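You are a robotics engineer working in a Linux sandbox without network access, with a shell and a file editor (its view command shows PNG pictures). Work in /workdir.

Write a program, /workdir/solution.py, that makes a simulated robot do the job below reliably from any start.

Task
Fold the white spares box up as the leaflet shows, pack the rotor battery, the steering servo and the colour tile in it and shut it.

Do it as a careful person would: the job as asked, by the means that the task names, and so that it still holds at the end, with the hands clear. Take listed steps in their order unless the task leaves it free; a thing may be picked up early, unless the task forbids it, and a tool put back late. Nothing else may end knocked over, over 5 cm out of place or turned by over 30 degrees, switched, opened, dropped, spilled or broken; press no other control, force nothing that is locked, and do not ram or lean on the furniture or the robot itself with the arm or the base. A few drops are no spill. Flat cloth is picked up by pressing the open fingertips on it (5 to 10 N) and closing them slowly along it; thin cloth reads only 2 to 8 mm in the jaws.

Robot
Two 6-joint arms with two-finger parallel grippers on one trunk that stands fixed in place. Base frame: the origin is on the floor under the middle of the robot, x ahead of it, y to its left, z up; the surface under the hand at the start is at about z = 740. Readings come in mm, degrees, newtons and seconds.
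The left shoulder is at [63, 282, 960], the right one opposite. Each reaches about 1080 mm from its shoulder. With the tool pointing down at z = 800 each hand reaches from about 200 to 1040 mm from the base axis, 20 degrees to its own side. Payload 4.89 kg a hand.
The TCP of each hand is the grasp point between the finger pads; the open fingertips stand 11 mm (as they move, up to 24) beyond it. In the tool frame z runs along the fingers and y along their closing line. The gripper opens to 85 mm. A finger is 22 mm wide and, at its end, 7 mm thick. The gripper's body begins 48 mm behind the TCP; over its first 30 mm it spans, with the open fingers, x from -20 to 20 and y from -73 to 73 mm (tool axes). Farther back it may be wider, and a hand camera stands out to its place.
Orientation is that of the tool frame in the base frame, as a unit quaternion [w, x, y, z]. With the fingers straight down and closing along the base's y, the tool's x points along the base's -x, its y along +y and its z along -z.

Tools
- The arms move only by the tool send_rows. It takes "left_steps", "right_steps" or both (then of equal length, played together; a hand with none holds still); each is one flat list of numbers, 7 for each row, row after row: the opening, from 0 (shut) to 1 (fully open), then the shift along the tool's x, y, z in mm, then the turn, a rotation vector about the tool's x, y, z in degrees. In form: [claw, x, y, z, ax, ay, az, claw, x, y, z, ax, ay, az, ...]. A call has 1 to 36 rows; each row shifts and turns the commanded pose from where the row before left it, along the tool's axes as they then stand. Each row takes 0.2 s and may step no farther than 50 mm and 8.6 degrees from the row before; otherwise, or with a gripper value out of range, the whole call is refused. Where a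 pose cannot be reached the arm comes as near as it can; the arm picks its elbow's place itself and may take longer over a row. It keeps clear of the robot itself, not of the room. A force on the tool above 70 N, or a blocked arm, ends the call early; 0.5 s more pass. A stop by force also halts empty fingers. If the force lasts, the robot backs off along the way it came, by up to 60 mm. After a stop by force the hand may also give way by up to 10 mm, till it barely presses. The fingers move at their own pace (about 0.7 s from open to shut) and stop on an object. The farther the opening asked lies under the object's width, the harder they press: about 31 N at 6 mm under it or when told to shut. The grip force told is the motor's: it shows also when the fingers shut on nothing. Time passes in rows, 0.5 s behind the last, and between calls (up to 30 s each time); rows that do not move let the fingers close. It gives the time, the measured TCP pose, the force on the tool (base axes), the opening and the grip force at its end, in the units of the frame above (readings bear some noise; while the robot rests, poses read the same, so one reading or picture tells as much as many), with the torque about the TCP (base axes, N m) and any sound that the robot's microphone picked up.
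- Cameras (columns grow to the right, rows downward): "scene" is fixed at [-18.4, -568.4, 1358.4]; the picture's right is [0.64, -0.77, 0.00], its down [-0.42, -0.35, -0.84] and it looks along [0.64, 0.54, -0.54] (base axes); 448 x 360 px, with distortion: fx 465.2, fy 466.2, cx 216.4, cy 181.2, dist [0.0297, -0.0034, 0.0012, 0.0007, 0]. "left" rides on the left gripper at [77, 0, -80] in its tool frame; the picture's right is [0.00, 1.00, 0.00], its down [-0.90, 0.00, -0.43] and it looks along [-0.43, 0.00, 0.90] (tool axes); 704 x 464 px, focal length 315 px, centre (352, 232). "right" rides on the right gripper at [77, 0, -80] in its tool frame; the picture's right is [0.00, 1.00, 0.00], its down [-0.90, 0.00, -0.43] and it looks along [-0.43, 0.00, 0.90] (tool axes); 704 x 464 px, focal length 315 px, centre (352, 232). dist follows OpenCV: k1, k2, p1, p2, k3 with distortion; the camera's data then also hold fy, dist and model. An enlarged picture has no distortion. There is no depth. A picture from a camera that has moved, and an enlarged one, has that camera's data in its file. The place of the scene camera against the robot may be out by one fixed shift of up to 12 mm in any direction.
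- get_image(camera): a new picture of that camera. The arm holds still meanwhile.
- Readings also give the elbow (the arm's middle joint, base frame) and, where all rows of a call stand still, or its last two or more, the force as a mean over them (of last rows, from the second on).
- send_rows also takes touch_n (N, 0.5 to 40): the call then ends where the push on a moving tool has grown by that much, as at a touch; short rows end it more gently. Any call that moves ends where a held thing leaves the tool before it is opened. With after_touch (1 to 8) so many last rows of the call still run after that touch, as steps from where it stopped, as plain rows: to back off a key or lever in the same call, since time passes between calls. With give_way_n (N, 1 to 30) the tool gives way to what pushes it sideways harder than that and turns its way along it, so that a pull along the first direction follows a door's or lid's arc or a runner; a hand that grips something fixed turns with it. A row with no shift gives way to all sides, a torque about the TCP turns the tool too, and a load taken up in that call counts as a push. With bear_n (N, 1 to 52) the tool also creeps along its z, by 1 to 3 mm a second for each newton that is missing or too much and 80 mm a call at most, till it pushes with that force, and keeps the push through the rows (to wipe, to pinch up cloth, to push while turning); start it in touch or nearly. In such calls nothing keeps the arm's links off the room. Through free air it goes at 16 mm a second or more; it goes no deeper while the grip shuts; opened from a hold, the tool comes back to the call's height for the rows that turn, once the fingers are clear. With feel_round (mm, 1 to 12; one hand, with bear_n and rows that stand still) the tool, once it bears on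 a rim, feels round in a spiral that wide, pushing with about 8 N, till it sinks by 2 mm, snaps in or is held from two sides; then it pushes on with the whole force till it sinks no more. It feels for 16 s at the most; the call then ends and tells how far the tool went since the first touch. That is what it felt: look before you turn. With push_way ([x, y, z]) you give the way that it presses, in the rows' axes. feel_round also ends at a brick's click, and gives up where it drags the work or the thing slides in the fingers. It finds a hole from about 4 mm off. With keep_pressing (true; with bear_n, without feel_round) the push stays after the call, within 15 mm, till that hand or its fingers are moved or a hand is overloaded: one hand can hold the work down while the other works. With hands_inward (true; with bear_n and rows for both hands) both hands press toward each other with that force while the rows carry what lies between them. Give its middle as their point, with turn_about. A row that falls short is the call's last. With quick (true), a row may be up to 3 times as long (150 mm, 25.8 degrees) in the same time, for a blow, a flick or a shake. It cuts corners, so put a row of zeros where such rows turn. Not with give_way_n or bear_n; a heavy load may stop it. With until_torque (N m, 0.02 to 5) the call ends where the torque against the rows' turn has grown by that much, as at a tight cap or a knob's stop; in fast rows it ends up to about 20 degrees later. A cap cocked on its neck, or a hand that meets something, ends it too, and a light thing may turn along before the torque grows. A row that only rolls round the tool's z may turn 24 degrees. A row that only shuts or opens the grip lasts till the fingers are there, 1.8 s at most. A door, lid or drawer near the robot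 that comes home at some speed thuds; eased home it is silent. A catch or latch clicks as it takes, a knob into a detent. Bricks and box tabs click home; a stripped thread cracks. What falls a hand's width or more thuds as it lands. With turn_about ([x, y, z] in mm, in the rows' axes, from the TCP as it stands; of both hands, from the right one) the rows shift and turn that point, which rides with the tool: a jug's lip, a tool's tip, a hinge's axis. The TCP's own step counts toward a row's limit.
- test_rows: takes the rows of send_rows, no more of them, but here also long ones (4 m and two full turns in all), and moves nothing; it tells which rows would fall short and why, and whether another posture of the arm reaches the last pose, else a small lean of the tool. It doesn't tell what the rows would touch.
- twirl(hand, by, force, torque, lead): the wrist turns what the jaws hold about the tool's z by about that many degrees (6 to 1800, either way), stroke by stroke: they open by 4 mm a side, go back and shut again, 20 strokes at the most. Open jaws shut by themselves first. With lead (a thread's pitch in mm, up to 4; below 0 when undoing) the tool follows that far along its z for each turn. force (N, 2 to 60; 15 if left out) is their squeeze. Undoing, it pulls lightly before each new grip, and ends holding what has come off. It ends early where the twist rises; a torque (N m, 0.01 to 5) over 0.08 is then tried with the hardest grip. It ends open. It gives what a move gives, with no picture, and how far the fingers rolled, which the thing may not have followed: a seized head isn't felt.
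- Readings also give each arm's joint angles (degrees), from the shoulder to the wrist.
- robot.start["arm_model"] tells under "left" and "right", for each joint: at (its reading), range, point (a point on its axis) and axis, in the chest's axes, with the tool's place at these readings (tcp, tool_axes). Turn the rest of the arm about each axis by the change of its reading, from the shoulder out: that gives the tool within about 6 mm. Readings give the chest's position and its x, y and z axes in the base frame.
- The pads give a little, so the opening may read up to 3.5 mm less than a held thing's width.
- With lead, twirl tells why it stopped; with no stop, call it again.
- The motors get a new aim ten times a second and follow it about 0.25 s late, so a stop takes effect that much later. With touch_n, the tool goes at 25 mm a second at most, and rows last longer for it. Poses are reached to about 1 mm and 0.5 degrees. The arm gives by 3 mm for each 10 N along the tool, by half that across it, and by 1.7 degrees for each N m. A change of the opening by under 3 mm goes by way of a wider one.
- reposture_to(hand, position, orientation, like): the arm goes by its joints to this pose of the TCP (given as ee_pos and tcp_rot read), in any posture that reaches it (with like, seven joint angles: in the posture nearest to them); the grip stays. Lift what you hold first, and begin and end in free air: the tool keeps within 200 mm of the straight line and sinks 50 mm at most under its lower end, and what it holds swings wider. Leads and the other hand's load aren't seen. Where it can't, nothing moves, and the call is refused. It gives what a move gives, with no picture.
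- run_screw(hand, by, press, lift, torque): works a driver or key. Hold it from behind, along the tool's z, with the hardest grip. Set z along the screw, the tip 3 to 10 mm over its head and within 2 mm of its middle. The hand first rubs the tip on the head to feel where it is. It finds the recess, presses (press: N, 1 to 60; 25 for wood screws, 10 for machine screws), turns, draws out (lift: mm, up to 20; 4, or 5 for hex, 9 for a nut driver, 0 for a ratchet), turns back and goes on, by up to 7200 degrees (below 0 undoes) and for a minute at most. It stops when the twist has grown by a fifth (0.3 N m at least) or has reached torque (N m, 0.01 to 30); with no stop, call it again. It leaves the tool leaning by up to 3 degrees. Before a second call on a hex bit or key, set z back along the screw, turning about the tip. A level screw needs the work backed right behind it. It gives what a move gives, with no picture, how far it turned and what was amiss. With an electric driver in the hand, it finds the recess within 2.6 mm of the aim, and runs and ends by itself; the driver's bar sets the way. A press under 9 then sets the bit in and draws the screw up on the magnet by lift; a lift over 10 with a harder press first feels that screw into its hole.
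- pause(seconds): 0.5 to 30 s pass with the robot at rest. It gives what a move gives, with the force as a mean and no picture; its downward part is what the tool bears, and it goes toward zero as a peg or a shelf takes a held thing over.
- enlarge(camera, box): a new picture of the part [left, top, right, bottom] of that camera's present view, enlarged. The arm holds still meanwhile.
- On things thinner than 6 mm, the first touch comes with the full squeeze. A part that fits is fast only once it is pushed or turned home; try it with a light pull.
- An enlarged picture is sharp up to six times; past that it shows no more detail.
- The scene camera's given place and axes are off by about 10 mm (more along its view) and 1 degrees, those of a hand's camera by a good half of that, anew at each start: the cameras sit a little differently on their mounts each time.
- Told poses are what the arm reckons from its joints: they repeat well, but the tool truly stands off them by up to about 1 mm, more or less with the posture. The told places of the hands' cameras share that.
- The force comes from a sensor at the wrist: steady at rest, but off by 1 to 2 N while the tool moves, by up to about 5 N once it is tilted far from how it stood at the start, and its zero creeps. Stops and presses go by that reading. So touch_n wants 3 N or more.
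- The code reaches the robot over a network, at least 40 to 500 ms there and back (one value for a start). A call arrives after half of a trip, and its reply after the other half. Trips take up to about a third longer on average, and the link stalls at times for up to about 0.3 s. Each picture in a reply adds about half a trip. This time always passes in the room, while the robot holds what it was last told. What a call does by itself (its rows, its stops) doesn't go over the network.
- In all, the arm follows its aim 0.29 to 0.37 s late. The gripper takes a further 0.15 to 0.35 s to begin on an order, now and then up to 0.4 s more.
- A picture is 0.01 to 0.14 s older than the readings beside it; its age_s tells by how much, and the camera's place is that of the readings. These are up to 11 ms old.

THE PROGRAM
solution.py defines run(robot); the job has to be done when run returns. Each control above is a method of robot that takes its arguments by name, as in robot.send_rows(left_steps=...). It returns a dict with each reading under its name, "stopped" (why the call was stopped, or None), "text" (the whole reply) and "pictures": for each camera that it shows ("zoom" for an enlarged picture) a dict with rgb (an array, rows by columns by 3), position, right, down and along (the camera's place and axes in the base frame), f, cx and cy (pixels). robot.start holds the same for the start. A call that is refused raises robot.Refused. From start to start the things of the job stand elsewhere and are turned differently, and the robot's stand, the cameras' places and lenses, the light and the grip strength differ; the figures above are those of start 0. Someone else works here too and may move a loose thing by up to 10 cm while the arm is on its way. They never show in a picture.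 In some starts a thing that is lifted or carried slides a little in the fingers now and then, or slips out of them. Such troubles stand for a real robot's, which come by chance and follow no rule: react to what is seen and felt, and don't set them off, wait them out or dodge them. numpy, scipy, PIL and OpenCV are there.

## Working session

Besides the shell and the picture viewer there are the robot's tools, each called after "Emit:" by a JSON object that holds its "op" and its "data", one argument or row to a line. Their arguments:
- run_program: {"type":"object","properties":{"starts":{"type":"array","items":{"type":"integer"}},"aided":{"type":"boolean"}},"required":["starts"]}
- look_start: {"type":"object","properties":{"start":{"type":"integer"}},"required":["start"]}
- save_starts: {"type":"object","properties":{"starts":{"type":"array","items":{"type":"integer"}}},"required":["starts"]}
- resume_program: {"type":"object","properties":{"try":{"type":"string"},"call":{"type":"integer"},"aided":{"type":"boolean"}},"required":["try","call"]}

Start 0 reads:
clock: 0.0
left_ee_pos: [517.4, 294.8, 1042.2]
left_tcp_rot: [0.0, 0.0, 1.0, 0.0]
left_force: [0.0, 0.0, 0.0]
left_ft_torque: [0.0, 0.0, 0.0]
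left_opening: 85.2
left_grip_force: 0.1
left_joint angles: [-1.1, -3.3, 0.0, 108.1, 104.8, 90.0, -1.1]
left_elbow: [36.0, 413.0, 1384.0]
right_ee_pos: [522.4, -203.7, 1071.7]
right_tcp_rot: [0.0, 0.0, 1.0, 0.0]
right_force: [0.0, 0.0, 0.0]
right_ft_torque: [0.0, 0.0, 0.0]
right_opening: 85.2
right_grip_force: 0.1
right_joint angles: [9.8, 0.9, 0.0, 99.5, 100.5, 90.0, 9.9]
right_elbow: [66.0, -412.1, 1385.0]
chest position: [-0.0, -0.0, 960.0]
chest axes: [[1.0, 0.0, 0.0], [0.0, 1.0, 0.0], [0.0, 0.0, 1.0]]
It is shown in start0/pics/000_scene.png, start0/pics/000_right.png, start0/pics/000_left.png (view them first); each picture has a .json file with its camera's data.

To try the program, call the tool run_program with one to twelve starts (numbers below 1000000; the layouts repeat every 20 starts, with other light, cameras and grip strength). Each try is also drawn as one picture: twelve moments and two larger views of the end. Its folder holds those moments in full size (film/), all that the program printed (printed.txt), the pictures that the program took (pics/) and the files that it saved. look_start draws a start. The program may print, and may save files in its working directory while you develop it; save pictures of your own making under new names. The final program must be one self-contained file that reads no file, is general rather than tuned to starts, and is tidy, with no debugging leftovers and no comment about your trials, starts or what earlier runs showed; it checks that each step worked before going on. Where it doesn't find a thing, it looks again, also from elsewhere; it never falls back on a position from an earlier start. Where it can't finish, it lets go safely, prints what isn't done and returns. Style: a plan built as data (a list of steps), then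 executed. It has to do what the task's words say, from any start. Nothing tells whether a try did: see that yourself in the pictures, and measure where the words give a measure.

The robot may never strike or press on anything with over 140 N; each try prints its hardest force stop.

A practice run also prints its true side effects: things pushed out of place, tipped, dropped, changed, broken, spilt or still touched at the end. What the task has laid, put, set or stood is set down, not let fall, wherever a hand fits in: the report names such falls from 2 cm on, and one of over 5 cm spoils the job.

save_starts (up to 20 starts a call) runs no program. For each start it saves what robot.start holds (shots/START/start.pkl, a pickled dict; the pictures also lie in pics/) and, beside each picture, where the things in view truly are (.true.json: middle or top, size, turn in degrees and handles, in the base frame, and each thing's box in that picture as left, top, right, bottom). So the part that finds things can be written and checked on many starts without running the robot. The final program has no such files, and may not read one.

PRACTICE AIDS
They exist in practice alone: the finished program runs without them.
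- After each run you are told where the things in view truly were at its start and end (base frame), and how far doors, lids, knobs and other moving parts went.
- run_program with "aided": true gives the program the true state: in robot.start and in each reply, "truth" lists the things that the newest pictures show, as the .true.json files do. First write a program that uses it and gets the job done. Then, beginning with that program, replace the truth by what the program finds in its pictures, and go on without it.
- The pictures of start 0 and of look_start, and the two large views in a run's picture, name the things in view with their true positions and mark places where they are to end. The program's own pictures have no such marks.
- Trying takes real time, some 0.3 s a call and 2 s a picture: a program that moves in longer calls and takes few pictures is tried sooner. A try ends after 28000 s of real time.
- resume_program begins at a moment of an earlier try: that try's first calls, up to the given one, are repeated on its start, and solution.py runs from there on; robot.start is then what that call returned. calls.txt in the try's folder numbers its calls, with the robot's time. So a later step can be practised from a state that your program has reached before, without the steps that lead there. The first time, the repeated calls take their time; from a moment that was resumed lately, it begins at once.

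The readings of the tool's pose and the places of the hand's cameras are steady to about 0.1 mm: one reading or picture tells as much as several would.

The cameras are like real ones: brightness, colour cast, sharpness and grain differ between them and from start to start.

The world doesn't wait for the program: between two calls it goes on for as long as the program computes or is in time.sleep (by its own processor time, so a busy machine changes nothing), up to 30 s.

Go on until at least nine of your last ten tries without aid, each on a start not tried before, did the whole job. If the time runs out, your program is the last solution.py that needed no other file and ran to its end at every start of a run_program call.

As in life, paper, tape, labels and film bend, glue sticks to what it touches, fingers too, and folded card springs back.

```bash
cd /workdir; ls -laR . | head -50; cat start0/pics/*.json
```

```text
.:
total 16
drwxr-xr-x  4 agent agent 4096 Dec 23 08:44 .
drwxr-xr-x 22 root  root  4096 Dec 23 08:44 ..
drwxr-xr-x  2 agent agent 4096 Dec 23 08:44 pics
drwxr-xr-x  3 agent agent 4096 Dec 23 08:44 start0

./pics:
total 8
drwxr-xr-x 2 agent agent 4096 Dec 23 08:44 .
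drwxr-xr-x 4 agent agent 4096 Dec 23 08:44 ..

./start0:
total 12
drwxr-xr-x 3 agent agent 4096 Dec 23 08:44 .
drwxr-xr-x 4 agent agent 4096 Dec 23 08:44 ..
drwxr-xr-x 2 agent agent 4096 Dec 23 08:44 pics

./start0/pics:
total 1044
drwxr-xr-x 2 agent agent   4096 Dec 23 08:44 .
drwxr-xr-x 3 agent agent   4096 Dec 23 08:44 ..
-rw-r--r-- 1 agent agent    193 Jan  1  1970 000_left.json
-rw-r--r-- 1 agent agent 429446 Jan  1  1970 000_left.png
-rw-r--r-- 1 agent agent    194 Jan  1  1970 000_right.json
-rw-r--r-- 1 agent agent 379204 Jan  1  1970 000_right.png
-rw-r--r-- 1 agent agent    275 Jan  1  1970 000_scene.json
-rw-r--r-- 1 agent agent 234853 Jan  1  1970 000_scene.png
{"position": [440.4, 294.6, 1121.7], "right": [-0.0007, 1.0, 0.0002], "down": [0.9026, 0.0004, 0.4304], "along": [0.4304, 0.0004, -0.9026], "f": 315.1, "cx": 352.0, "cy": 232.0, "age_s": 0.023}{"position": [444.8, -203.4, 1151.3], "right": [0.0002, 1.0, 0.0009], "down": [0.9027, -0.0006, 0.4303], "along": [0.4303, 0.0008, -0.9027], "f": 315.1, "cx": 352.0, "cy": 232.0, "age_s": 0.038}{"position": [-18.4, -568.4, 1358.4], "right": [0.6418, -0.7669, 0.0], "down": [-0.4152, -0.3475, -0.8408], "along": [0.6448, 0.5396, -0.5414], "f": 465.2, "cx": 216.4, "cy": 181.2, "fy": 466.2, "dist": [0.0297, -0.0034, 0.0012, 0.0007, 0], "model": "radial", "age_s": 0.043}
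```

View /workdir/start0/pics/000_scene.png

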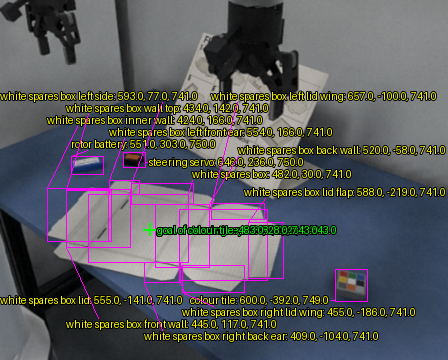

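View /workdir/start0/pics/000_right.png

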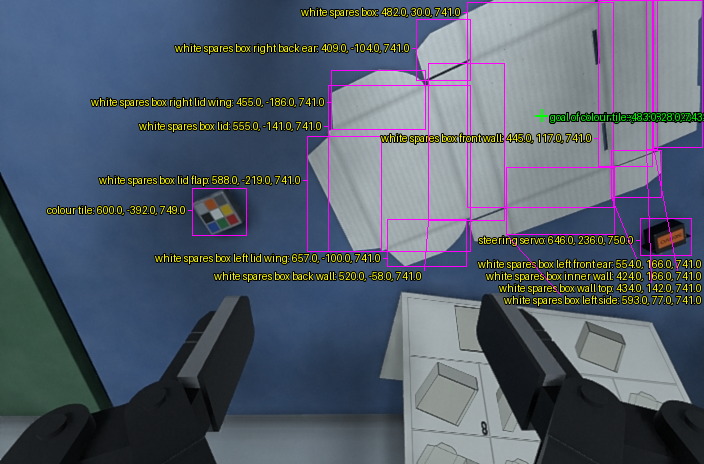

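View /workdir/start0/pics/000_left.png

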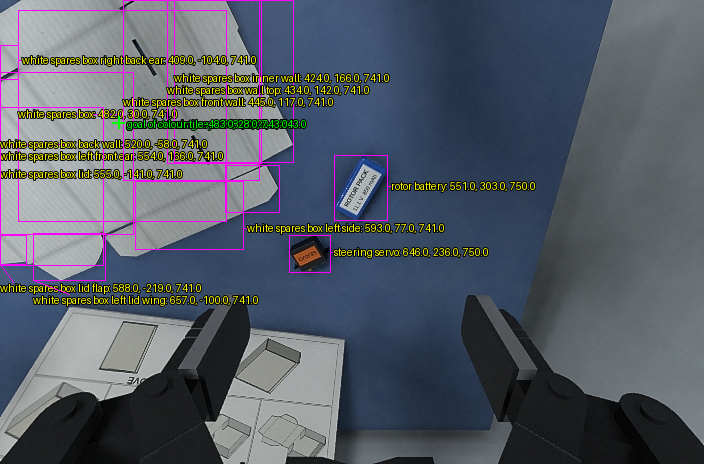

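Emit:
{"op": "save_starts", "data": {
  "starts": [0,1,2,3,4,5,6,7,8,9,10,11,12,13,14,15,16,17,18,19]
}}

```text
shots/0: start.pkl, pics/000_scene.true.json, pics/000_right.true.json, pics/000_left.true.json
shots/1: start.pkl, pics/000_scene.true.json, pics/000_right.true.json, pics/000_left.true.json
shots/2: start.pkl, pics/000_scene.true.json, pics/000_right.true.json, pics/000_left.true.json
shots/3: start.pkl, pics/000_scene.true.json, pics/000_right.true.json, pics/000_left.true.json
shots/4: start.pkl, pics/000_scene.true.json, pics/000_right.true.json, pics/000_left.true.json
shots/5: start.pkl, pics/000_scene.true.json, pics/000_right.true.json, pics/000_left.true.json
shots/6: start.pkl, pics/000_scene.true.json, pics/000_right.true.json, pics/000_left.true.json
shots/7: start.pkl, pics/000_scene.true.json, pics/000_right.true.json, pics/000_left.true.json
shots/8: start.pkl, pics/000_scene.true.json, pics/000_right.true.json, pics/000_left.true.json
shots/9: start.pkl, pics/000_scene.true.json, pics/000_right.true.json, pics/000_left.true.json
shots/10: start.pkl, pics/000_scene.true.json, pics/000_right.true.json, pics/000_left.true.json
shots/11: start.pkl, pics/000_scene.true.json, pics/000_right.true.json, pics/000_left.true.json
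shots/12: start.pkl, pics/000_scene.true.json, pics/000_right.true.json, pics/000_left.true.json
shots/13: start.pkl, pics/000_scene.true.json, pics/000_right.true.json, pics/000_left.true.json
shots/14: start.pkl, pics/000_scene.true.json, pics/000_right.true.json, pics/000_left.true.json
shots/15: start.pkl, pics/000_scene.true.json, pics/000_right.true.json, pics/000_left.true.json
shots/16: start.pkl, pics/000_scene.true.json, pics/000_right.true.json, pics/000_left.true.json
shots/17: start.pkl, pics/000_scene.true.json, pics/000_right.true.json, pics/000_left.true.json
shots/18: start.pkl, pics/000_scene.true.json, pics/000_right.true.json, pics/000_left.true.json
shots/19: start.pkl, pics/000_scene.true.json, pics/000_right.true.json, pics/000_left.true.json
```

```bash
cd /workdir; ls -R shots | head -40; cat shots/0/pics/*scene.true.json; nproc; free -g; python3 -V; pip list 2>/dev/null
```

```text
shots:
0
1
10
11
12
13
14
15
16
17
18
19
2
3
4
5
6
7
8
9

shots/0:
pics
start.pkl

shots/0/pics:
000_left.json
000_left.png
000_left.true.json
000_right.json
000_right.png
000_right.true.json
000_scene.json
000_scene.png
000_scene.true.json

shots/1:
pics
start.pkl
{"time_s": 0.0, "things": [{"name": "white spares box", "centre": [482.0, 30.0, 741.0], "size": [193.0, 143.0, 3.0], "yaw": -157.0, "tilt": 0, "foot_top_z": [740.0, 743.0], "box": [88, 194, 188, 262]}, {"name": "rotor battery", "centre": [551.0, 303.0, 750.0], "size": [75.0, 35.0, 20.0], "yaw": 151.0, "tilt": 0, "foot_top_z": [740.0, 760.0], "box": [71, 156, 103, 174]}, {"name": "white spares box inside", "top": [483.0, 28.0, 743.0], "size": [166.0, 106.0], "yaw": -157.0}, {"name": "steering servo", "centre": [646.0, 236.0, 750.0], "size": [54.0, 42.0, 20.0], "yaw": -63.0, "tilt": 0, "foot_top_z": [740.0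, 760.0], "box": [123, 152, 145, 167]}, {"name": "colour tile", "centre": [600.0, -392.0, 749.0], "size": [50.0, 50.0, 18.0], "yaw": -68.0, "tilt": 0, "foot_top_z": [740.0, 758.0], "box": [335, 269, 367, 301]}, {"name": "white spares box left front ear", "centre": [554.0, 166.0, 741.0], "handles": [[537.0, 184.0, 741.0]], "moves": "turns", "axis": [0.92, 0.39, 0.0], "pivot": [566.0, 140.0, 741.0], "now": -0.0, "shut_open": [90.0, 0.0], "box": [109, 180, 139, 194]}, {"name": "white spares box lid flap", "centre": [588.0, -219.0, 741.0], "handles": [[593.0, -230.0, 741.0]], "moves": "turns", "axis": [-0.92, -0.39, 0.0], "pivot": [581.0, -202.0, 741.0], "now": 0.0, "shut_open": [90.0, 0.0], "box": [248, 222, 283, 278]}, {"name": "white spares box right lid wing", "centre": [455.0, -186.0, 741.0], "handles": [[447.0, -202.0, 741.0]], "moves": "turns", "axis": [-0.39, 0.92, 0.0], "pivot": [470.0, -177.0, 741.0], "now": 0.0, "shut_open": [90.0, 0.0], "box": [182, 265, 244, 292]}, {"name": "white spares box lid", "centre": [555.0, -141.0, 741.0], "moves": "turns", "axis": [-0.92, -0.39, 0.0], "pivot": [529.0, -79.0, 741.0], "now": -0.0, "shut_open": [90.0, 0.0], "box": [179, 209, 267, 280]}, {"name": "white spares box inner wall", "centre": [424.0, 166.0, 741.0], "handles": [[418.0, 180.0, 741.0]], "moves": "turns", "axis": [0.92, 0.39, 0.0], "pivot": [433.0, 145.0, 741.0], "now": 0.0, "shut_open": [90.0, 0.0], "box": [47, 188, 108, 241]}, {"name": "white spares box wall top", "centre": [434.0, 142.0, 741.0], "moves": "turns", "axis": [0.92, 0.39, 0.0], "pivot": [436.0, 139.0, 741.0], "now": -0.0, "shut_open": [90.0, 0.0], "box": [66, 190, 111, 241]}, {"name": "white spares box front wall", "centre": [445.0, 117.0, 741.0], "moves": "turns", "axis": [0.92, 0.39, 0.0], "pivot": [454.0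, 96.0, 741.0], "now": -0.0, "shut_open": [90.0, 0.0], "box": [66, 189, 130, 247]}, {"name": "white spares box back wall", "centre": [520.0, -58.0, 741.0], "moves": "turns", "axis": [-0.92, -0.39, 0.0], "pivot": [510.0, -36.0, 741.0], "now": -0.0, "shut_open": [90.0, 0.0], "box": [155, 204, 209, 267]}, {"name": "white spares box right back ear", "centre": [409.0, -104.0, 741.0], "handles": [[421.0, -121.0, 741.0]], "moves": "turns", "axis": [-0.92, -0.39, 0.0], "pivot": [398.0, -80.0, 741.0], "now": 0.0, "shut_open": [90.0, 0.0], "box": [144, 262, 180, 282]}, {"name": "white spares box left lid wing", "centre": [657.0, -100.0, 741.0], "handles": [[673.0, -105.0, 741.0]], "moves": "turns", "axis": [0.39, -0.92, 0.0], "pivot": [639.0, -105.0, 741.0], "now": 0.0, "shut_open": [90.0, 0.0], "box": [211, 203, 264, 219]}, {"name": "white spares box left side", "centre": [593.0, 77.0, 741.0], "moves": "turns", "axis": [0.39, -0.92, 0.0], "pivot": [571.0, 68.0, 741.0], "now": 0.0, "shut_open": [90.0, 0.0], "box": [131, 183, 193, 204]}]}2
               total        used        free      shared  buff/cache   available
Mem:               3           0           3           0           0           3
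Swap:              0           0           0
Python 3.13.15
```

```bash
cd /workdir; cat > show.py <<'E'
import json,glob,pickle
import numpy as np
for s in range(20):
    T={}
    for c in ['scene','left','right']:
        for t in json.load(open(f'shots/{s}/pics/000_{c}.true.json'))['things']:
            T[t['name']]=t
    st=pickle.load(open(f'shots/{s}/start.pkl','rb'))
    print(s, st['left_ee_pos'], st['right_ee_pos'], st['chest position'] if 'chest position' in st else '')
    for n,t in T.items():
        if 'moves' not in t: print('   ',n,t.get('centre',t.get('top')),t.get('size'),t.get('yaw'))
print(st.keys())
print({k:v for k,v in st.items() if k!='pictures'})
E
python3 show.py; python3 -c "import cv2,scipy,numpy;print(cv2.__version__,scipy.__version__,numpy.__version__)"; python3 -c "import mujoco"; python3 -c "import matplotlib"
```

```text
0 [517.4, 294.8, 1042.2] [522.4, -203.7, 1071.7] [-0.0, -0.0, 960.0]
    white spares box [482.0, 30.0, 741.0] [193.0, 143.0, 3.0] -157.0
    rotor battery [551.0, 303.0, 750.0] [75.0, 35.0, 20.0] 151.0
    white spares box inside [483.0, 28.0, 743.0] [166.0, 106.0] -157.0
    steering servo [646.0, 236.0, 750.0] [54.0, 42.0, 20.0] -63.0
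    colour tile [600.0, -392.0, 749.0] [50.0, 50.0, 18.0] -68.0
1 [685.3, 417.4, 1060.5] [690.4, -216.8, 971.9] [0.1, 0.1, 960.3]
    white spares box [425.0, 19.0, 741.0] [193.0, 143.0, 3.0] -164.0
    rotor battery [341.0, 270.0, 750.0] [75.0, 35.0, 20.0] -110.0
    white spares box inside [425.0, 17.0, 743.0] [166.0, 106.0] -164.0
    steering servo [447.0, 261.0, 750.0] [54.0, 42.0, 20.0] -36.0
    colour tile [474.0, -403.0, 749.0] [50.0, 50.0, 18.0] 112.0
    leaflet [739.0, 48.0, 873.0] [420.0, 193.0, 265.0] -93.0
2 [536.9, 462.6, 1024.4] [548.5, -115.6, 1028.3] [-0.1, -0.2, 960.1]
    white spares box [527.0, 102.0, 741.0] [193.0, 143.0, 3.0] 175.0
    rotor battery [592.0, 320.0, 750.0] [75.0, 35.0, 20.0] 177.0
    white spares box inside [527.0, 100.0, 743.0] [166.0, 106.0] 175.0
    steering servo [625.0, 439.0, 750.0] [54.0, 42.0, 20.0] 89.0
    colour tile [619.0, -275.0, 749.0] [50.0, 50.0, 18.0] 151.0
3 [547.6, 337.4, 1033.9] [692.2, -258.6, 971.8] [0.1, -0.0, 960.2]
    white spares box [553.0, 44.0, 741.0] [193.0, 143.0, 3.0] -179.0
    rotor battery [646.0, 292.0, 750.0] [75.0, 35.0, 20.0] 35.0
    white spares box inside [553.0, 42.0, 743.0] [166.0, 106.0] -179.0
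    steering servo [459.0, 267.0, 750.0] [54.0, 42.0, 20.0] 69.0
    colour tile [447.0, -289.0, 749.0] [50.0, 50.0, 18.0] 167.0
4 [660.9, 311.1, 1065.5] [567.0, -196.9, 1052.6] [-0.0, 0.0, 960.1]
    white spares box [466.0, -17.0, 741.0] [193.0, 143.0, 3.0] -177.0
    rotor battery [477.0, 344.0, 750.0] [75.0, 35.0, 20.0] 74.0
    white spares box inside [466.0, -19.0, 743.0] [166.0, 106.0] -177.0
    steering servo [443.0, 232.0, 750.0] [54.0, 42.0, 20.0] 108.0
    colour tile [342.0, -311.0, 749.0] [50.0, 50.0, 18.0] 139.0
    leaflet [753.0, 69.0, 873.0] [420.0, 193.0, 265.0] -76.0
5 [538.9, 154.1, 979.6] [678.6, -272.9, 994.8] [-0.0, 0.0, 959.9]
    white spares box [575.0, -45.0, 741.0] [193.0, 143.0, 3.0] -150.0
    rotor battery [598.0, 272.0, 750.0] [75.0, 35.0, 20.0] -163.0
    white spares box inside [576.0, -47.0, 743.0] [166.0, 106.0] -150.0
    steering servo [689.0, 199.0, 750.0] [54.0, 42.0, 20.0] -88.0
    colour tile [747.0, -416.0, 749.0] [50.0, 50.0, 18.0] -82.0
6 [468.3, 456.2, 1012.9] [559.9, -11.4, 1023.6] [0.1, 0.1, 959.9]
    white spares box [518.0, 137.0, 741.0] [193.0, 143.0, 3.0] -169.0
    rotor battery [488.0, 381.0, 750.0] [75.0, 35.0, 20.0] 100.0
    white spares box inside [518.0, 135.0, 743.0] [166.0, 106.0] -169.0
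    steering servo [558.0, 410.0, 750.0] [54.0, 42.0, 20.0] 92.0
    colour tile [530.0, -231.0, 749.0] [50.0, 50.0, 18.0] 61.0
7 [564.8, 414.4, 1082.4] [621.8, -189.7, 1079.4] [0.1, 0.1, 959.8]
    white spares box [409.0, 69.0, 741.0] [193.0, 143.0, 3.0] 175.0
    rotor battery [368.0, 332.0, 750.0] [75.0, 35.0, 20.0] -84.0
    white spares box inside [408.0, 67.0, 743.0] [166.0, 106.0] 175.0
    steering servo [511.0, 281.0, 750.0] [54.0, 42.0, 20.0] -111.0
    colour tile [443.0, -335.0, 749.0] [50.0, 50.0, 18.0] 31.0
    leaflet [778.0, 114.0, 873.0] [420.0, 193.0, 265.0] -81.0
8 [498.2, 322.6, 1070.1] [524.7, -197.4, 1051.9] [-0.0, 0.2, 960.1]
    white spares box [461.0, 31.0, 741.0] [193.0, 143.0, 3.0] 178.0
    rotor battery [516.0, 245.0, 750.0] [75.0, 35.0, 20.0] 90.0
    white spares box inside [461.0, 30.0, 743.0] [166.0, 106.0] 178.0
    steering servo [590.0, 335.0, 750.0] [54.0, 42.0, 20.0] -19.0
    colour tile [493.0, -347.0, 749.0] [50.0, 50.0, 18.0] -67.0
    leaflet [790.0, -57.0, 873.0] [420.0, 193.0, 265.0] -92.0
9 [513.1, 436.8, 989.4] [637.8, -97.3, 1010.1] [-0.0, -0.1, 960.0]
    white spares box [592.0, 107.0, 741.0] [193.0, 143.0, 3.0] -179.0
    rotor battery [573.0, 336.0, 750.0] [75.0, 35.0, 20.0] -60.0
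    white spares box inside [592.0, 105.0, 743.0] [166.0, 106.0] -179.0
    steering servo [485.0, 327.0, 750.0] [54.0, 42.0, 20.0] 16.0
    colour tile [651.0, -235.0, 749.0] [50.0, 50.0, 18.0] -21.0
    leaflet [856.0, -56.0, 873.0] [420.0, 193.0, 265.0] -104.0
10 [634.6, 395.0, 1047.0] [632.9, -230.5, 1007.8] [0.0, 0.1, 960.0]
    white spares box [551.0, 3.0, 741.0] [193.0, 143.0, 3.0] 154.0
    rotor battery [552.0, 288.0, 750.0] [75.0, 35.0, 20.0] 156.0
    white spares box inside [551.0, 2.0, 743.0] [166.0, 106.0] 154.0
    steering servo [677.0, 375.0, 750.0] [54.0, 42.0, 20.0] -45.0
    colour tile [618.0, -369.0, 749.0] [50.0, 50.0, 18.0] 157.0
11 [707.6, 250.3, 994.0] [530.1, -180.7, 1072.3] [0.2, 0.1, 960.2]
    white spares box [495.0, -23.0, 741.0] [193.0, 143.0, 3.0] 178.0
    rotor battery [382.0, 274.0, 750.0] [75.0, 35.0, 20.0] 32.0
    white spares box inside [495.0, -25.0, 743.0] [166.0, 106.0] 178.0
    steering servo [511.0, 219.0, 750.0] [54.0, 42.0, 20.0] 159.0
    colour tile [406.0, -376.0, 749.0] [50.0, 50.0, 18.0] 19.0
    leaflet [742.0, 23.0, 873.0] [420.0, 193.0, 265.0] -85.0
12 [638.9, 237.8, 1072.8] [615.5, -213.4, 975.3] [-0.1, 0.1, 960.1]
    white spares box [524.0, -39.0, 741.0] [193.0, 143.0, 3.0] 173.0
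    rotor battery [501.0, 271.0, 750.0] [75.0, 35.0, 20.0] -100.0
    white spares box inside [524.0, -41.0, 743.0] [166.0, 106.0] 173.0
    steering servo [600.0, 249.0, 750.0] [54.0, 42.0, 20.0] -78.0
    colour tile [557.0, -448.0, 749.0] [50.0, 50.0, 18.0] -58.0
    leaflet [857.0, -42.0, 873.0] [420.0, 193.0, 265.0] -84.0
13 [502.7, 415.0, 1060.5] [555.5, -73.8, 1064.3] [-0.0, 0.0, 960.0]
    white spares box [515.0, 92.0, 741.0] [193.0, 143.0, 3.0] 164.0
    rotor battery [470.0, 409.0, 750.0] [75.0, 35.0, 20.0] -123.0
    white spares box inside [515.0, 91.0, 743.0] [166.0, 106.0] 164.0
    steering servo [648.0, 441.0, 750.0] [54.0, 42.0, 20.0] -148.0
    colour tile [517.0, -277.0, 749.0] [50.0, 50.0, 18.0] -175.0
    leaflet [792.0, 14.0, 873.0] [420.0, 193.0, 265.0] -99.0
14 [640.4, 368.1, 1014.1] [535.7, -164.8, 988.9] [-0.2, -0.0, 959.8]
    white spares box [436.0, -12.0, 741.0] [193.0, 143.0, 3.0] 177.0
    rotor battery [609.0, 273.0, 750.0] [75.0, 35.0, 20.0] 70.0
    white spares box inside [436.0, -14.0, 743.0] [166.0, 106.0] 177.0
    steering servo [478.0, 249.0, 750.0] [54.0, 42.0, 20.0] 11.0
    colour tile [642.0, -342.0, 749.0] [50.0, 50.0, 18.0] 23.0
15 [567.4, 286.5, 1006.2] [545.0, -131.2, 1035.7] [-0.0, -0.0, 960.0]
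    white spares box [415.0, 31.0, 741.0] [193.0, 143.0, 3.0] 174.0
    rotor battery [379.0, 334.0, 750.0] [75.0, 35.0, 20.0] -129.0
    white spares box inside [415.0, 30.0, 743.0] [166.0, 106.0] 174.0
    steering servo [662.0, 206.0, 750.0] [54.0, 42.0, 20.0] -60.0
    colour tile [382.0, -350.0, 749.0] [50.0, 50.0, 18.0] 79.0
    leaflet [741.0, -91.0, 873.0] [420.0, 193.0, 265.0] -91.0
16 [597.5, 466.6, 1076.8] [555.6, -75.2, 1059.0] [-0.0, 0.1, 960.1]
    white spares box [506.0, 48.0, 741.0] [193.0, 143.0, 3.0] -170.0
    rotor battery [554.0, 395.0, 750.0] [75.0, 35.0, 20.0] -152.0
    white spares box inside [507.0, 46.0, 743.0] [166.0, 106.0] -170.0
    steering servo [617.0, 314.0, 750.0] [54.0, 42.0, 20.0] 26.0
    colour tile [513.0, -309.0, 749.0] [50.0, 50.0, 18.0] 18.0
    leaflet [786.0, 111.0, 873.0] [420.0, 193.0, 265.0] -88.0
17 [583.9, 270.9, 1012.0] [541.4, -145.2, 1051.9] [0.0, -0.0, 960.0]
    white spares box [461.0, 46.0, 741.0] [193.0, 143.0, 3.0] 163.0
    rotor battery [488.0, 296.0, 750.0] [75.0, 35.0, 20.0] 151.0
    white spares box inside [460.0, 45.0, 743.0] [166.0, 106.0] 163.0
    steering servo [596.0, 254.0, 750.0] [54.0, 42.0, 20.0] -110.0
    colour tile [471.0, -335.0, 749.0] [50.0, 50.0, 18.0] 121.0
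18 [550.7, 453.2, 1029.8] [548.4, -114.7, 1064.0] [-0.0, -0.1, 960.1]
    white spares box [421.0, 99.0, 741.0] [193.0, 143.0, 3.0] 177.0
    rotor battery [482.0, 369.0, 750.0] [75.0, 35.0, 20.0] -104.0
    white spares box inside [421.0, 98.0, 743.0] [166.0, 106.0] 177.0
    steering servo [342.0, 353.0, 750.0] [54.0, 42.0, 20.0] 63.0
    colour tile [544.0, -278.0, 749.0] [50.0, 50.0, 18.0] -29.0
    leaflet [804.0, 92.0, 873.0] [420.0, 193.0, 265.0] -101.0
19 [440.1, 424.1, 1063.7] [560.3, -11.1, 1063.8] [-0.1, 0.1, 959.9]
    white spares box [560.0, 117.0, 741.0] [193.0, 143.0, 3.0] -172.0
    rotor battery [508.0, 364.0, 750.0] [75.0, 35.0, 20.0] 144.0
    white spares box inside [560.0, 115.0, 743.0] [166.0, 106.0] -172.0
    steering servo [551.0, 480.0, 750.0] [54.0, 42.0, 20.0] 82.0
    colour tile [483.0, -249.0, 749.0] [50.0, 50.0, 18.0] 14.0
dict_keys(['stopped', 'text', 'clock', 'left_ee_pos', 'left_tcp_rot', 'left_force', 'left_ft_torque', 'left_opening', 'left_grip_force', 'left_joint angles', 'left_elbow', 'right_ee_pos', 'right_tcp_rot', 'right_force', 'right_ft_torque', 'right_opening', 'right_grip_force', 'right_joint angles', 'right_elbow', 'chest position', 'chest axes', 'pictures', 'arm_model'])
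{'stopped': None, 'text': 'clock: 0.0\nleft_ee_pos: [440.1, 424.1, 1063.7]\nleft_tcp_rot: [0.0, 0.002, 1.0, 0.001]\nleft_force: [0.0, 0.0, 0.0]\nleft_ft_torque: [0.0, 0.0, 0.0]\nleft_opening: 85.2\nleft_grip_force: 0.1\nleft_joint angles: [-21.2, -18.1, 0.0, 116.7, 98.7, 90.1, -21.4]\nleft_elbow: [-60.0, 366.0, 1364.0]\nright_ee_pos: [560.3, -11.1, 1063.8]\nright_tcp_rot: [0.001, 0.0, 1.0, 0.0]\nright_force: [0.0, 0.0, 0.0]\nright_ft_torque: [0.0, 0.0, 0.0]\nright_opening: 85.2\nright_grip_force: 0.0\nright_joint angles: [27.3, 19.7, 0.0, 78.3, 98.1, 90.0, 27.3]\nright_elbow: [183.8, -348.0, 1360.0]\nchest position: [-0.1, 0.1, 959.9]\nchest axes: [[1.0, 0.0, 0.0], [0.0, 1.0, 0.0], [0.0, 0.0, 1.0]]', 'clock': 0.0, 'left_ee_pos': [440.1, 424.1, 1063.7], 'left_tcp_rot': [0.0, 0.002, 1.0, 0.001], 'left_force': [0.0, 0.0, 0.0], 'left_ft_torque': [0.0, 0.0, 0.0], 'left_opening': 85.2, 'left_grip_force': 0.1, 'left_joint angles': [-21.2, -18.1, 0.0, 116.7, 98.7, 90.1, -21.4], 'left_elbow': [-60.0, 366.0, 1364.0], 'right_ee_pos': [560.3, -11.1, 1063.8], 'right_tcp_rot': [0.001, 0.0, 1.0, 0.0], 'right_force': [0.0, 0.0, 0.0], 'right_ft_torque': [0.0, 0.0, 0.0], 'right_opening': 85.2, 'right_grip_force': 0.0, 'right_joint angles': [27.3, 19.7, 0.0, 78.3, 98.1, 90.0, 27.3], 'right_elbow': [183.8, -348.0, 1360.0], 'chest position': [-0.1, 0.1, 959.9], 'chest axes': [[1.0, 0.0, 0.0], [0.0, 1.0, 0.0], [0.0, 0.0, 1.0]], 'arm_model': {'left': {'at': [-21.19, -18.07, 0.0, 116.68, 98.67, 90.1, -21.36], 'range': [[-170.0, 170.0], [-95.0, 112.0], [0.0, 0.0], [2.0, 164.0], [-66.0, 273.0], [-170.0, 170.0], [-175.0, 175.0]], 'point': [[60.0, 420.0, 0.0], [109.9, 291.3, 0.0], [109.9, 291.3, 0.0], [-60.4, 365.8, 404.0], [301.0, 505.9, 345.4], [346.9, 387.5, 345.4], [440.2, 423.8, 245.5]], 'axis':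 [[0.0, 0.0, -1.0], [-0.3614, 0.9324, 0.0], [0.0, 0.0, 0.0], [-0.3614, 0.9324, 0.0], [0.3614, -0.9324, 0.0], [0.9324, 0.3614, 0.0012], [-0.0005, -0.002, 1.0]], 'slides': [False, False, False, False, False, False, False], 'tcp': [440.2, 424.1, 103.5], 'tool_axes': [[-1.0, 0.0029, -0.0005], [0.0029, 1.0, 0.002], [0.0005, 0.002, -1.0]]}, 'right': {'at': [27.29, 19.72, 0.0, 78.26, 98.09, 90.02, 27.31], 'range': [[-170.0, 170.0], [-95.0, 112.0], [0.0, 0.0], [2.0, 164.0], [-66.0, 273.0], [-170.0, 170.0], [-175.0, 175.0]], 'point': [[60.0, -420.0, 0.0], [-3.3, -297.4, 0.0], [-3.3, -297.4, 0.0], [184.2, -348.0, 400.1], [529.2, -170.0, 345.7], [471.0, -57.2, 345.7], [560.0, -11.2, 245.9]], 'axis': [[0.0, 0.0, 1.0], [-0.4586, 0.8887, 0.0], [0.0, 0.0, 0.0], [-0.4586, 0.8887, 0.0], [0.4586, -0.8887, 0.0], [-0.8887, -0.4586, -0.002], [0.002, 0.0006, -1.0]], 'slides': [False, False, False, False, False, False, False], 'tcp': [560.3, -11.2, 103.8], 'tool_axes': [[-1.0, 0.0003, -0.002], [0.0003, 1.0, 0.0006], [0.002, 0.0006, -1.0]]}}}
4.12.0 1.16.1 2.3.5Traceback (most recent call last):
  File "<string>", line 1, in <module>
    import matplotlib
ModuleNotFoundError: No module named 'matplotlib'
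```

```bash
cd /workdir; cat > mont.py <<'E'
import sys
from PIL import Image
def mont(files,out,cols,scale=1.0):
    ims=[Image.open(f).convert('RGB') for f in files]
    w=max(i.width for i in ims);h=max(i.height for i in ims)
    w=int(w*scale);h=int(h*scale)
    rows=(len(ims)+cols-1)//cols
    M=Image.new('RGB',(w*cols,h*rows))
    for k,i in enumerate(ims):
        M.paste(i.resize((int(i.width*scale),int(i.height*scale)),Image.LANCZOS),((k%cols)*w,(k//cols)*h))
    M.save(out)
if __name__=='__main__':
    mont(sys.argv[4:],sys.argv[1],int(sys.argv[2]),float(sys.argv[3]))
E
mkdir -p v; python3 mont.py v/a.png 4 1 $(for i in $(seq 0 11); do echo shots/$i/pics/000_scene.png; done);python3 mont.py v/b.png 4 1 $(for i in $(seq 12 19); do echo shots/$i/pics/000_scene.png; done)
```

```text
(no output)
```

View /workdir/v/a.png

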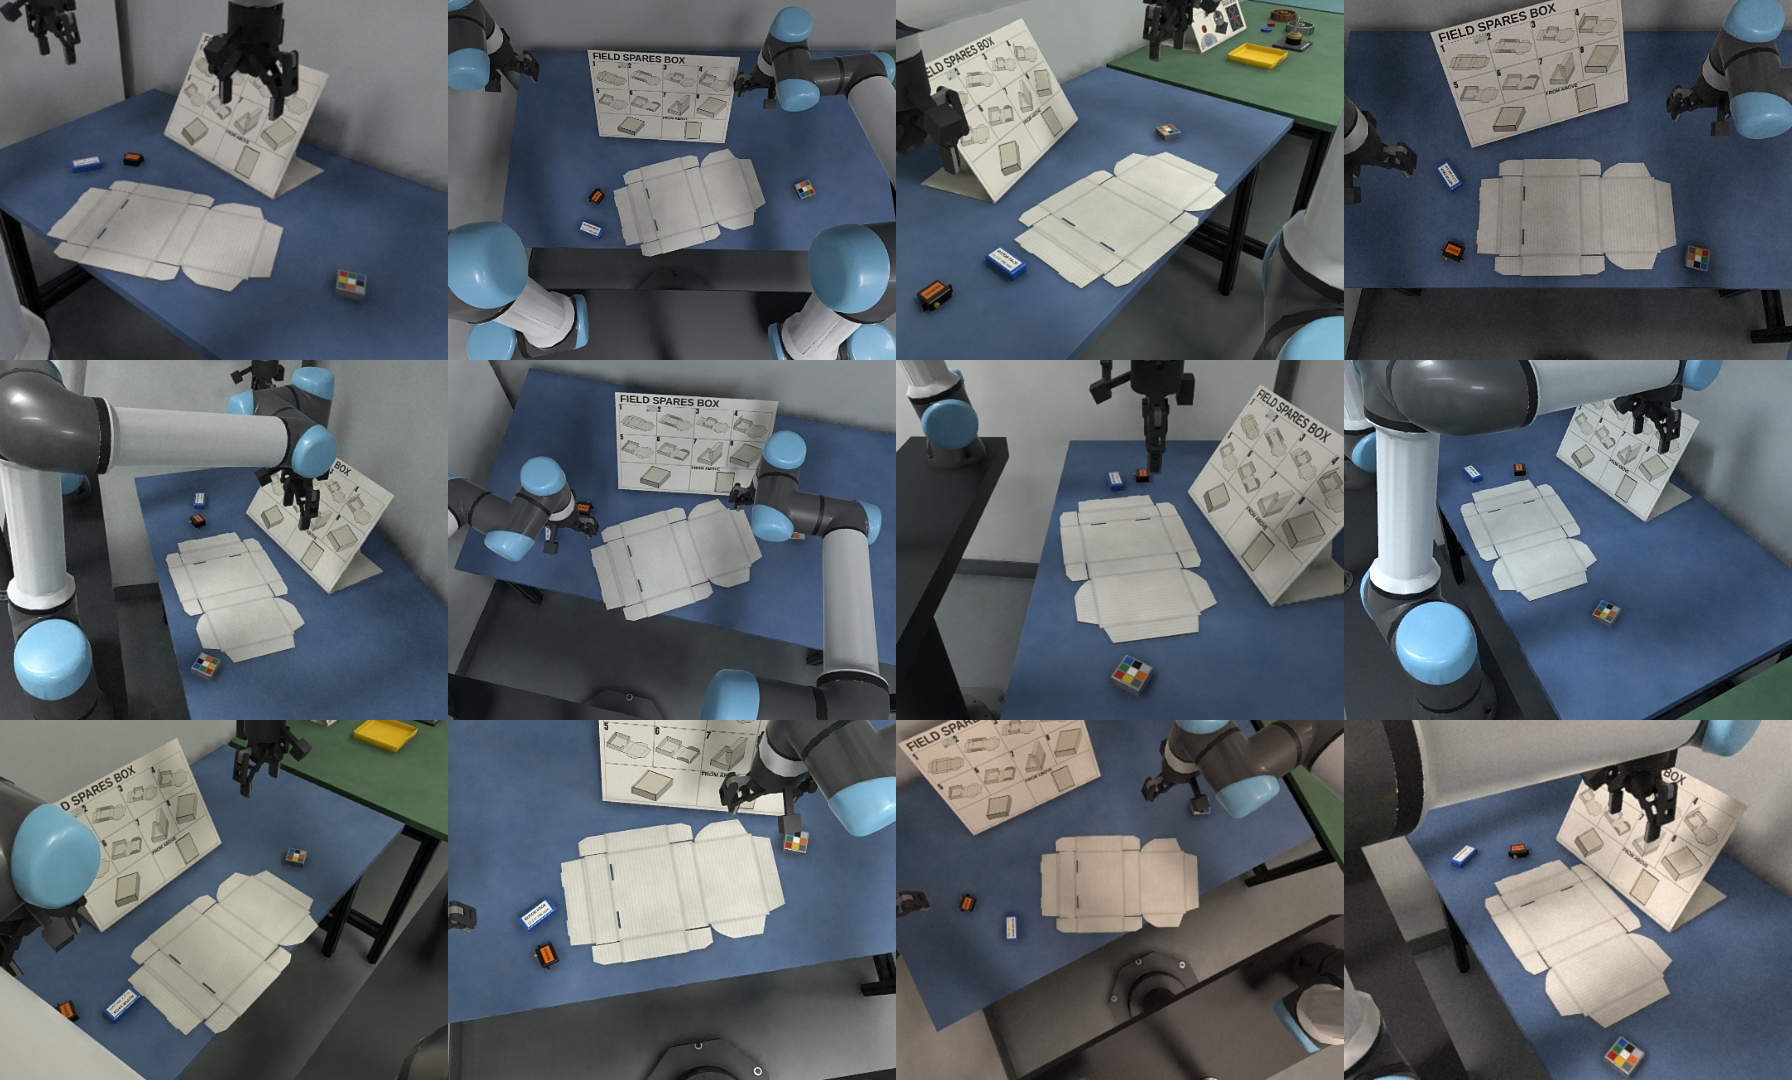

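View /workdir/v/b.png

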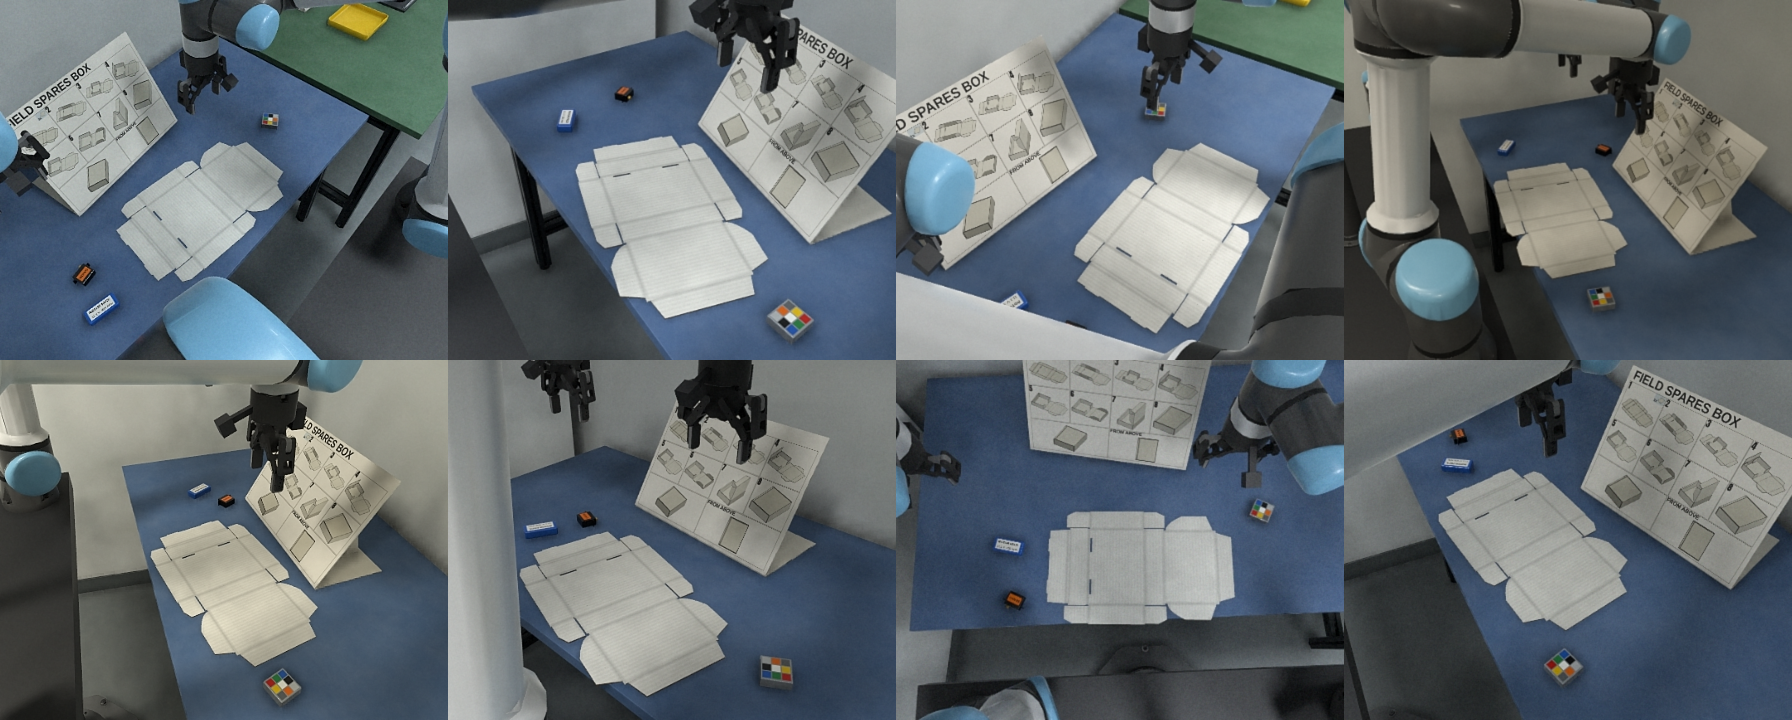

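```bash
cd /workdir; cat > solution.py <<'E'
import numpy as np, json
from PIL import Image
def run(robot):
    print([m for m in dir(robot) if not m.startswith('_')])
    print(json.dumps(robot.start.get('truth'))[:200])
    for box in ([130,40,300,150],[140,45,220,100],[215,45,295,100],[140,70,220,125],[215,70,295,125],[140,95,220,150],[215,95,295,150],[160,145,320,300]):
        r=robot.enlarge(camera='scene',box=box)
        print(r['text'])
E
```

```text
(no output)
```

Emit:
{"op": "run_program", "data": {
  "starts": [1],
  "aided": true
}}

```text
start 1: the program ran to its end; ended at 1 s after 8 calls; force stops 0; side effects: none; picture: runs/002_start1/film.png
truly, at the start (base frame, mm): white spares box middle [425.0, 19.0, 741.0], turned -164.0 degrees; rotor battery middle [341.0, 270.0, 750.0], turned -110.0 degrees; white spares box inside top [425.0, 17.0, 743.0], turned -164.0 degrees; steering servo middle [447.0, 261.0, 750.0], turned -36.0 degrees; colour tile middle [474.0, -403.0, 749.0], turned 112.0 degrees; white spares box left lid wing middle [581.0, -133.0, 741.0], turned to 0.0 degrees (shut 90.0, open 0.0); white spares box lid flap middle [498.0, -242.0, 741.0], turned to 0.0 degrees (shut 90.0, open 0.0); leaflet middle [739.0, 48.0, 873.0], turned -93.0 degrees; white spares box left back ear middle [566.0, -40.0, 741.0], turned to 0.0 degrees (shut 90.0, open 0.0); white spares box lid middle [475.0, -160.0, 741.0], turned to -0.0 degrees (shut 90.0, open 0.0); white spares box back wall middle [451.0, -73.0, 741.0], turned to -0.0 degrees (shut 90.0, open 0.0); white spares box left side middle [541.0, 51.0, 741.0], turned to 0.0 degrees (shut 90.0, open 0.0); white spares box right lid wing middle [370.0,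 -192.0, 741.0], turned to 0.0 degrees (shut 90.0, open 0.0); white spares box right back ear middle [335.0, -105.0, 741.0], turned to 0.0 degrees (shut 90.0, open 0.0)
truly, at the end (base frame, mm): white spares box middle [425.0, 19.0, 741.0], turned -164.0 degrees; rotor battery middle [341.0, 270.0, 750.0], turned -110.0 degrees; white spares box inside top [425.0, 17.0, 743.0], turned -164.0 degrees; steering servo middle [447.0, 261.0, 750.0], turned -36.0 degrees; colour tile middle [474.0, -403.0, 749.0], turned 112.0 degrees; white spares box left lid wing middle [581.0, -133.0, 741.0], turned to 0.0 degrees (shut 90.0, open 0.0); white spares box lid flap middle [498.0, -242.0, 741.0], turned to 0.0 degrees (shut 90.0, open 0.0); leaflet middle [739.0, 48.0, 873.0], turned -93.0 degrees; white spares box left back ear middle [566.0, -40.0, 741.0], turned to 0.0 degrees (shut 90.0, open 0.0); white spares box lid middle [475.0, -160.0, 741.0], turned to -0.0 degrees (shut 90.0, open 0.0); white spares box back wall middle [451.0, -73.0, 741.0], turned to -0.0 degrees (shut 90.0, open 0.0); white spares box left side middle [541.0, 51.0, 741.0], turned to 0.0 degrees (shut 90.0, open 0.0); white spares box right lid wing middle [370.0, -192.0, 741.0], turned to 0.0 degrees (shut 90.0, open 0.0); white spares box right back ear middle [335.0, -105.0, 741.0], turned to 0.0 degrees (shut 90.0, open 0.0)
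truly, parts that move: white spares box left lid wing turns from 90 (shut) to 0 (open) degrees: 0 at the start, 0 to 0 on the way, 0 at the end; white spares box lid flap turns from 90 (shut) to 0 (open) degrees: 0 at the start, 0 to 0 on the way, 0 at the end; white spares box left back ear turns from 90 (shut) to 0 (open) degrees: 0 at the start, 0 to 0 on the way, 0 at the end; white spares box lid turns from 90 (shut) to 0 (open) degrees: -0 at the start, -0 to -0 on the way, -0 at the end; white spares box back wall turns from 90 (shut) to 0 (open) degrees: -0 at the start, -0 to -0 on the way, -0 at the end; white spares box left side turns from 90 (shut) to 0 (open) degrees: 0 at the start, 0 to 0 on the way, 0 at the end; white spares box right lid wing turns from 90 (shut) to 0 (open) degrees: 0 at the start, 0 to 0 on the way, 0 at the end; white spares box right back ear turns from 90 (shut) to 0 (open) degrees: 0 at the start, 0 to 0 on the way, 0 at the end
['Refused', 'start']
[{"name": "white spares box", "centre": [425.0, 19.0, 741.0], "size": [193.0, 143.0, 3.0], "yaw": -164.0, "tilt": 0, "foot_top_z": [740.0, 743.0]}, {"name": "rotor battery", "centre": [341.0, 270.0, 7
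2.64 times; it has an f, cx and cy of its own
5.61 times; it has an f, cx and cy of its own
5.62 times; it has an f, cx and cy of its own
5.61 times; it has an f, cx and cy of its own
5.61 times; it has an f, cx and cy of its own
5.60 times; it has an f, cx and cy of its own
5.61 times; it has an f, cx and cy of its own
2.33 times; it has an f, cx and cy of its own
```

```bash
cd /workdir; ls -R runs; cat runs/002_start1/calls.txt; python3 mont.py v/a.png 3 1.4 runs/002_start1/pics/00[1-8]*zoom.png
```

```text
runs:
002_start1

runs/002_start1:
calls.txt
film
film.png
pics
printed.txt
solution.py

runs/002_start1/film:
00_0s.png
01_0s.png
02_0s.png
03_0s.png
04_0s.png
05_0s.png
06_1s.png
07_1s.png
08_1s.png
09_1s.png
10_1s.png
11_1s.png

runs/002_start1/pics:
000_left.json
000_left.png
000_right.json
000_right.png
000_scene.json
000_scene.png
001_zoom.json
001_zoom.png
002_zoom.json
002_zoom.png
003_zoom.json
003_zoom.png
004_zoom.json
004_zoom.png
005_zoom.json
005_zoom.png
006_zoom.json
006_zoom.png
007_zoom.json
007_zoom.png
008_zoom.json
008_zoom.png
1 0.1 s enlarge
2 0.2 s enlarge
3 0.3 s enlarge
4 0.4 s enlarge
5 0.6 s enlarge
6 0.7 s enlarge
7 0.8 s enlarge
8 0.9 s enlarge
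```

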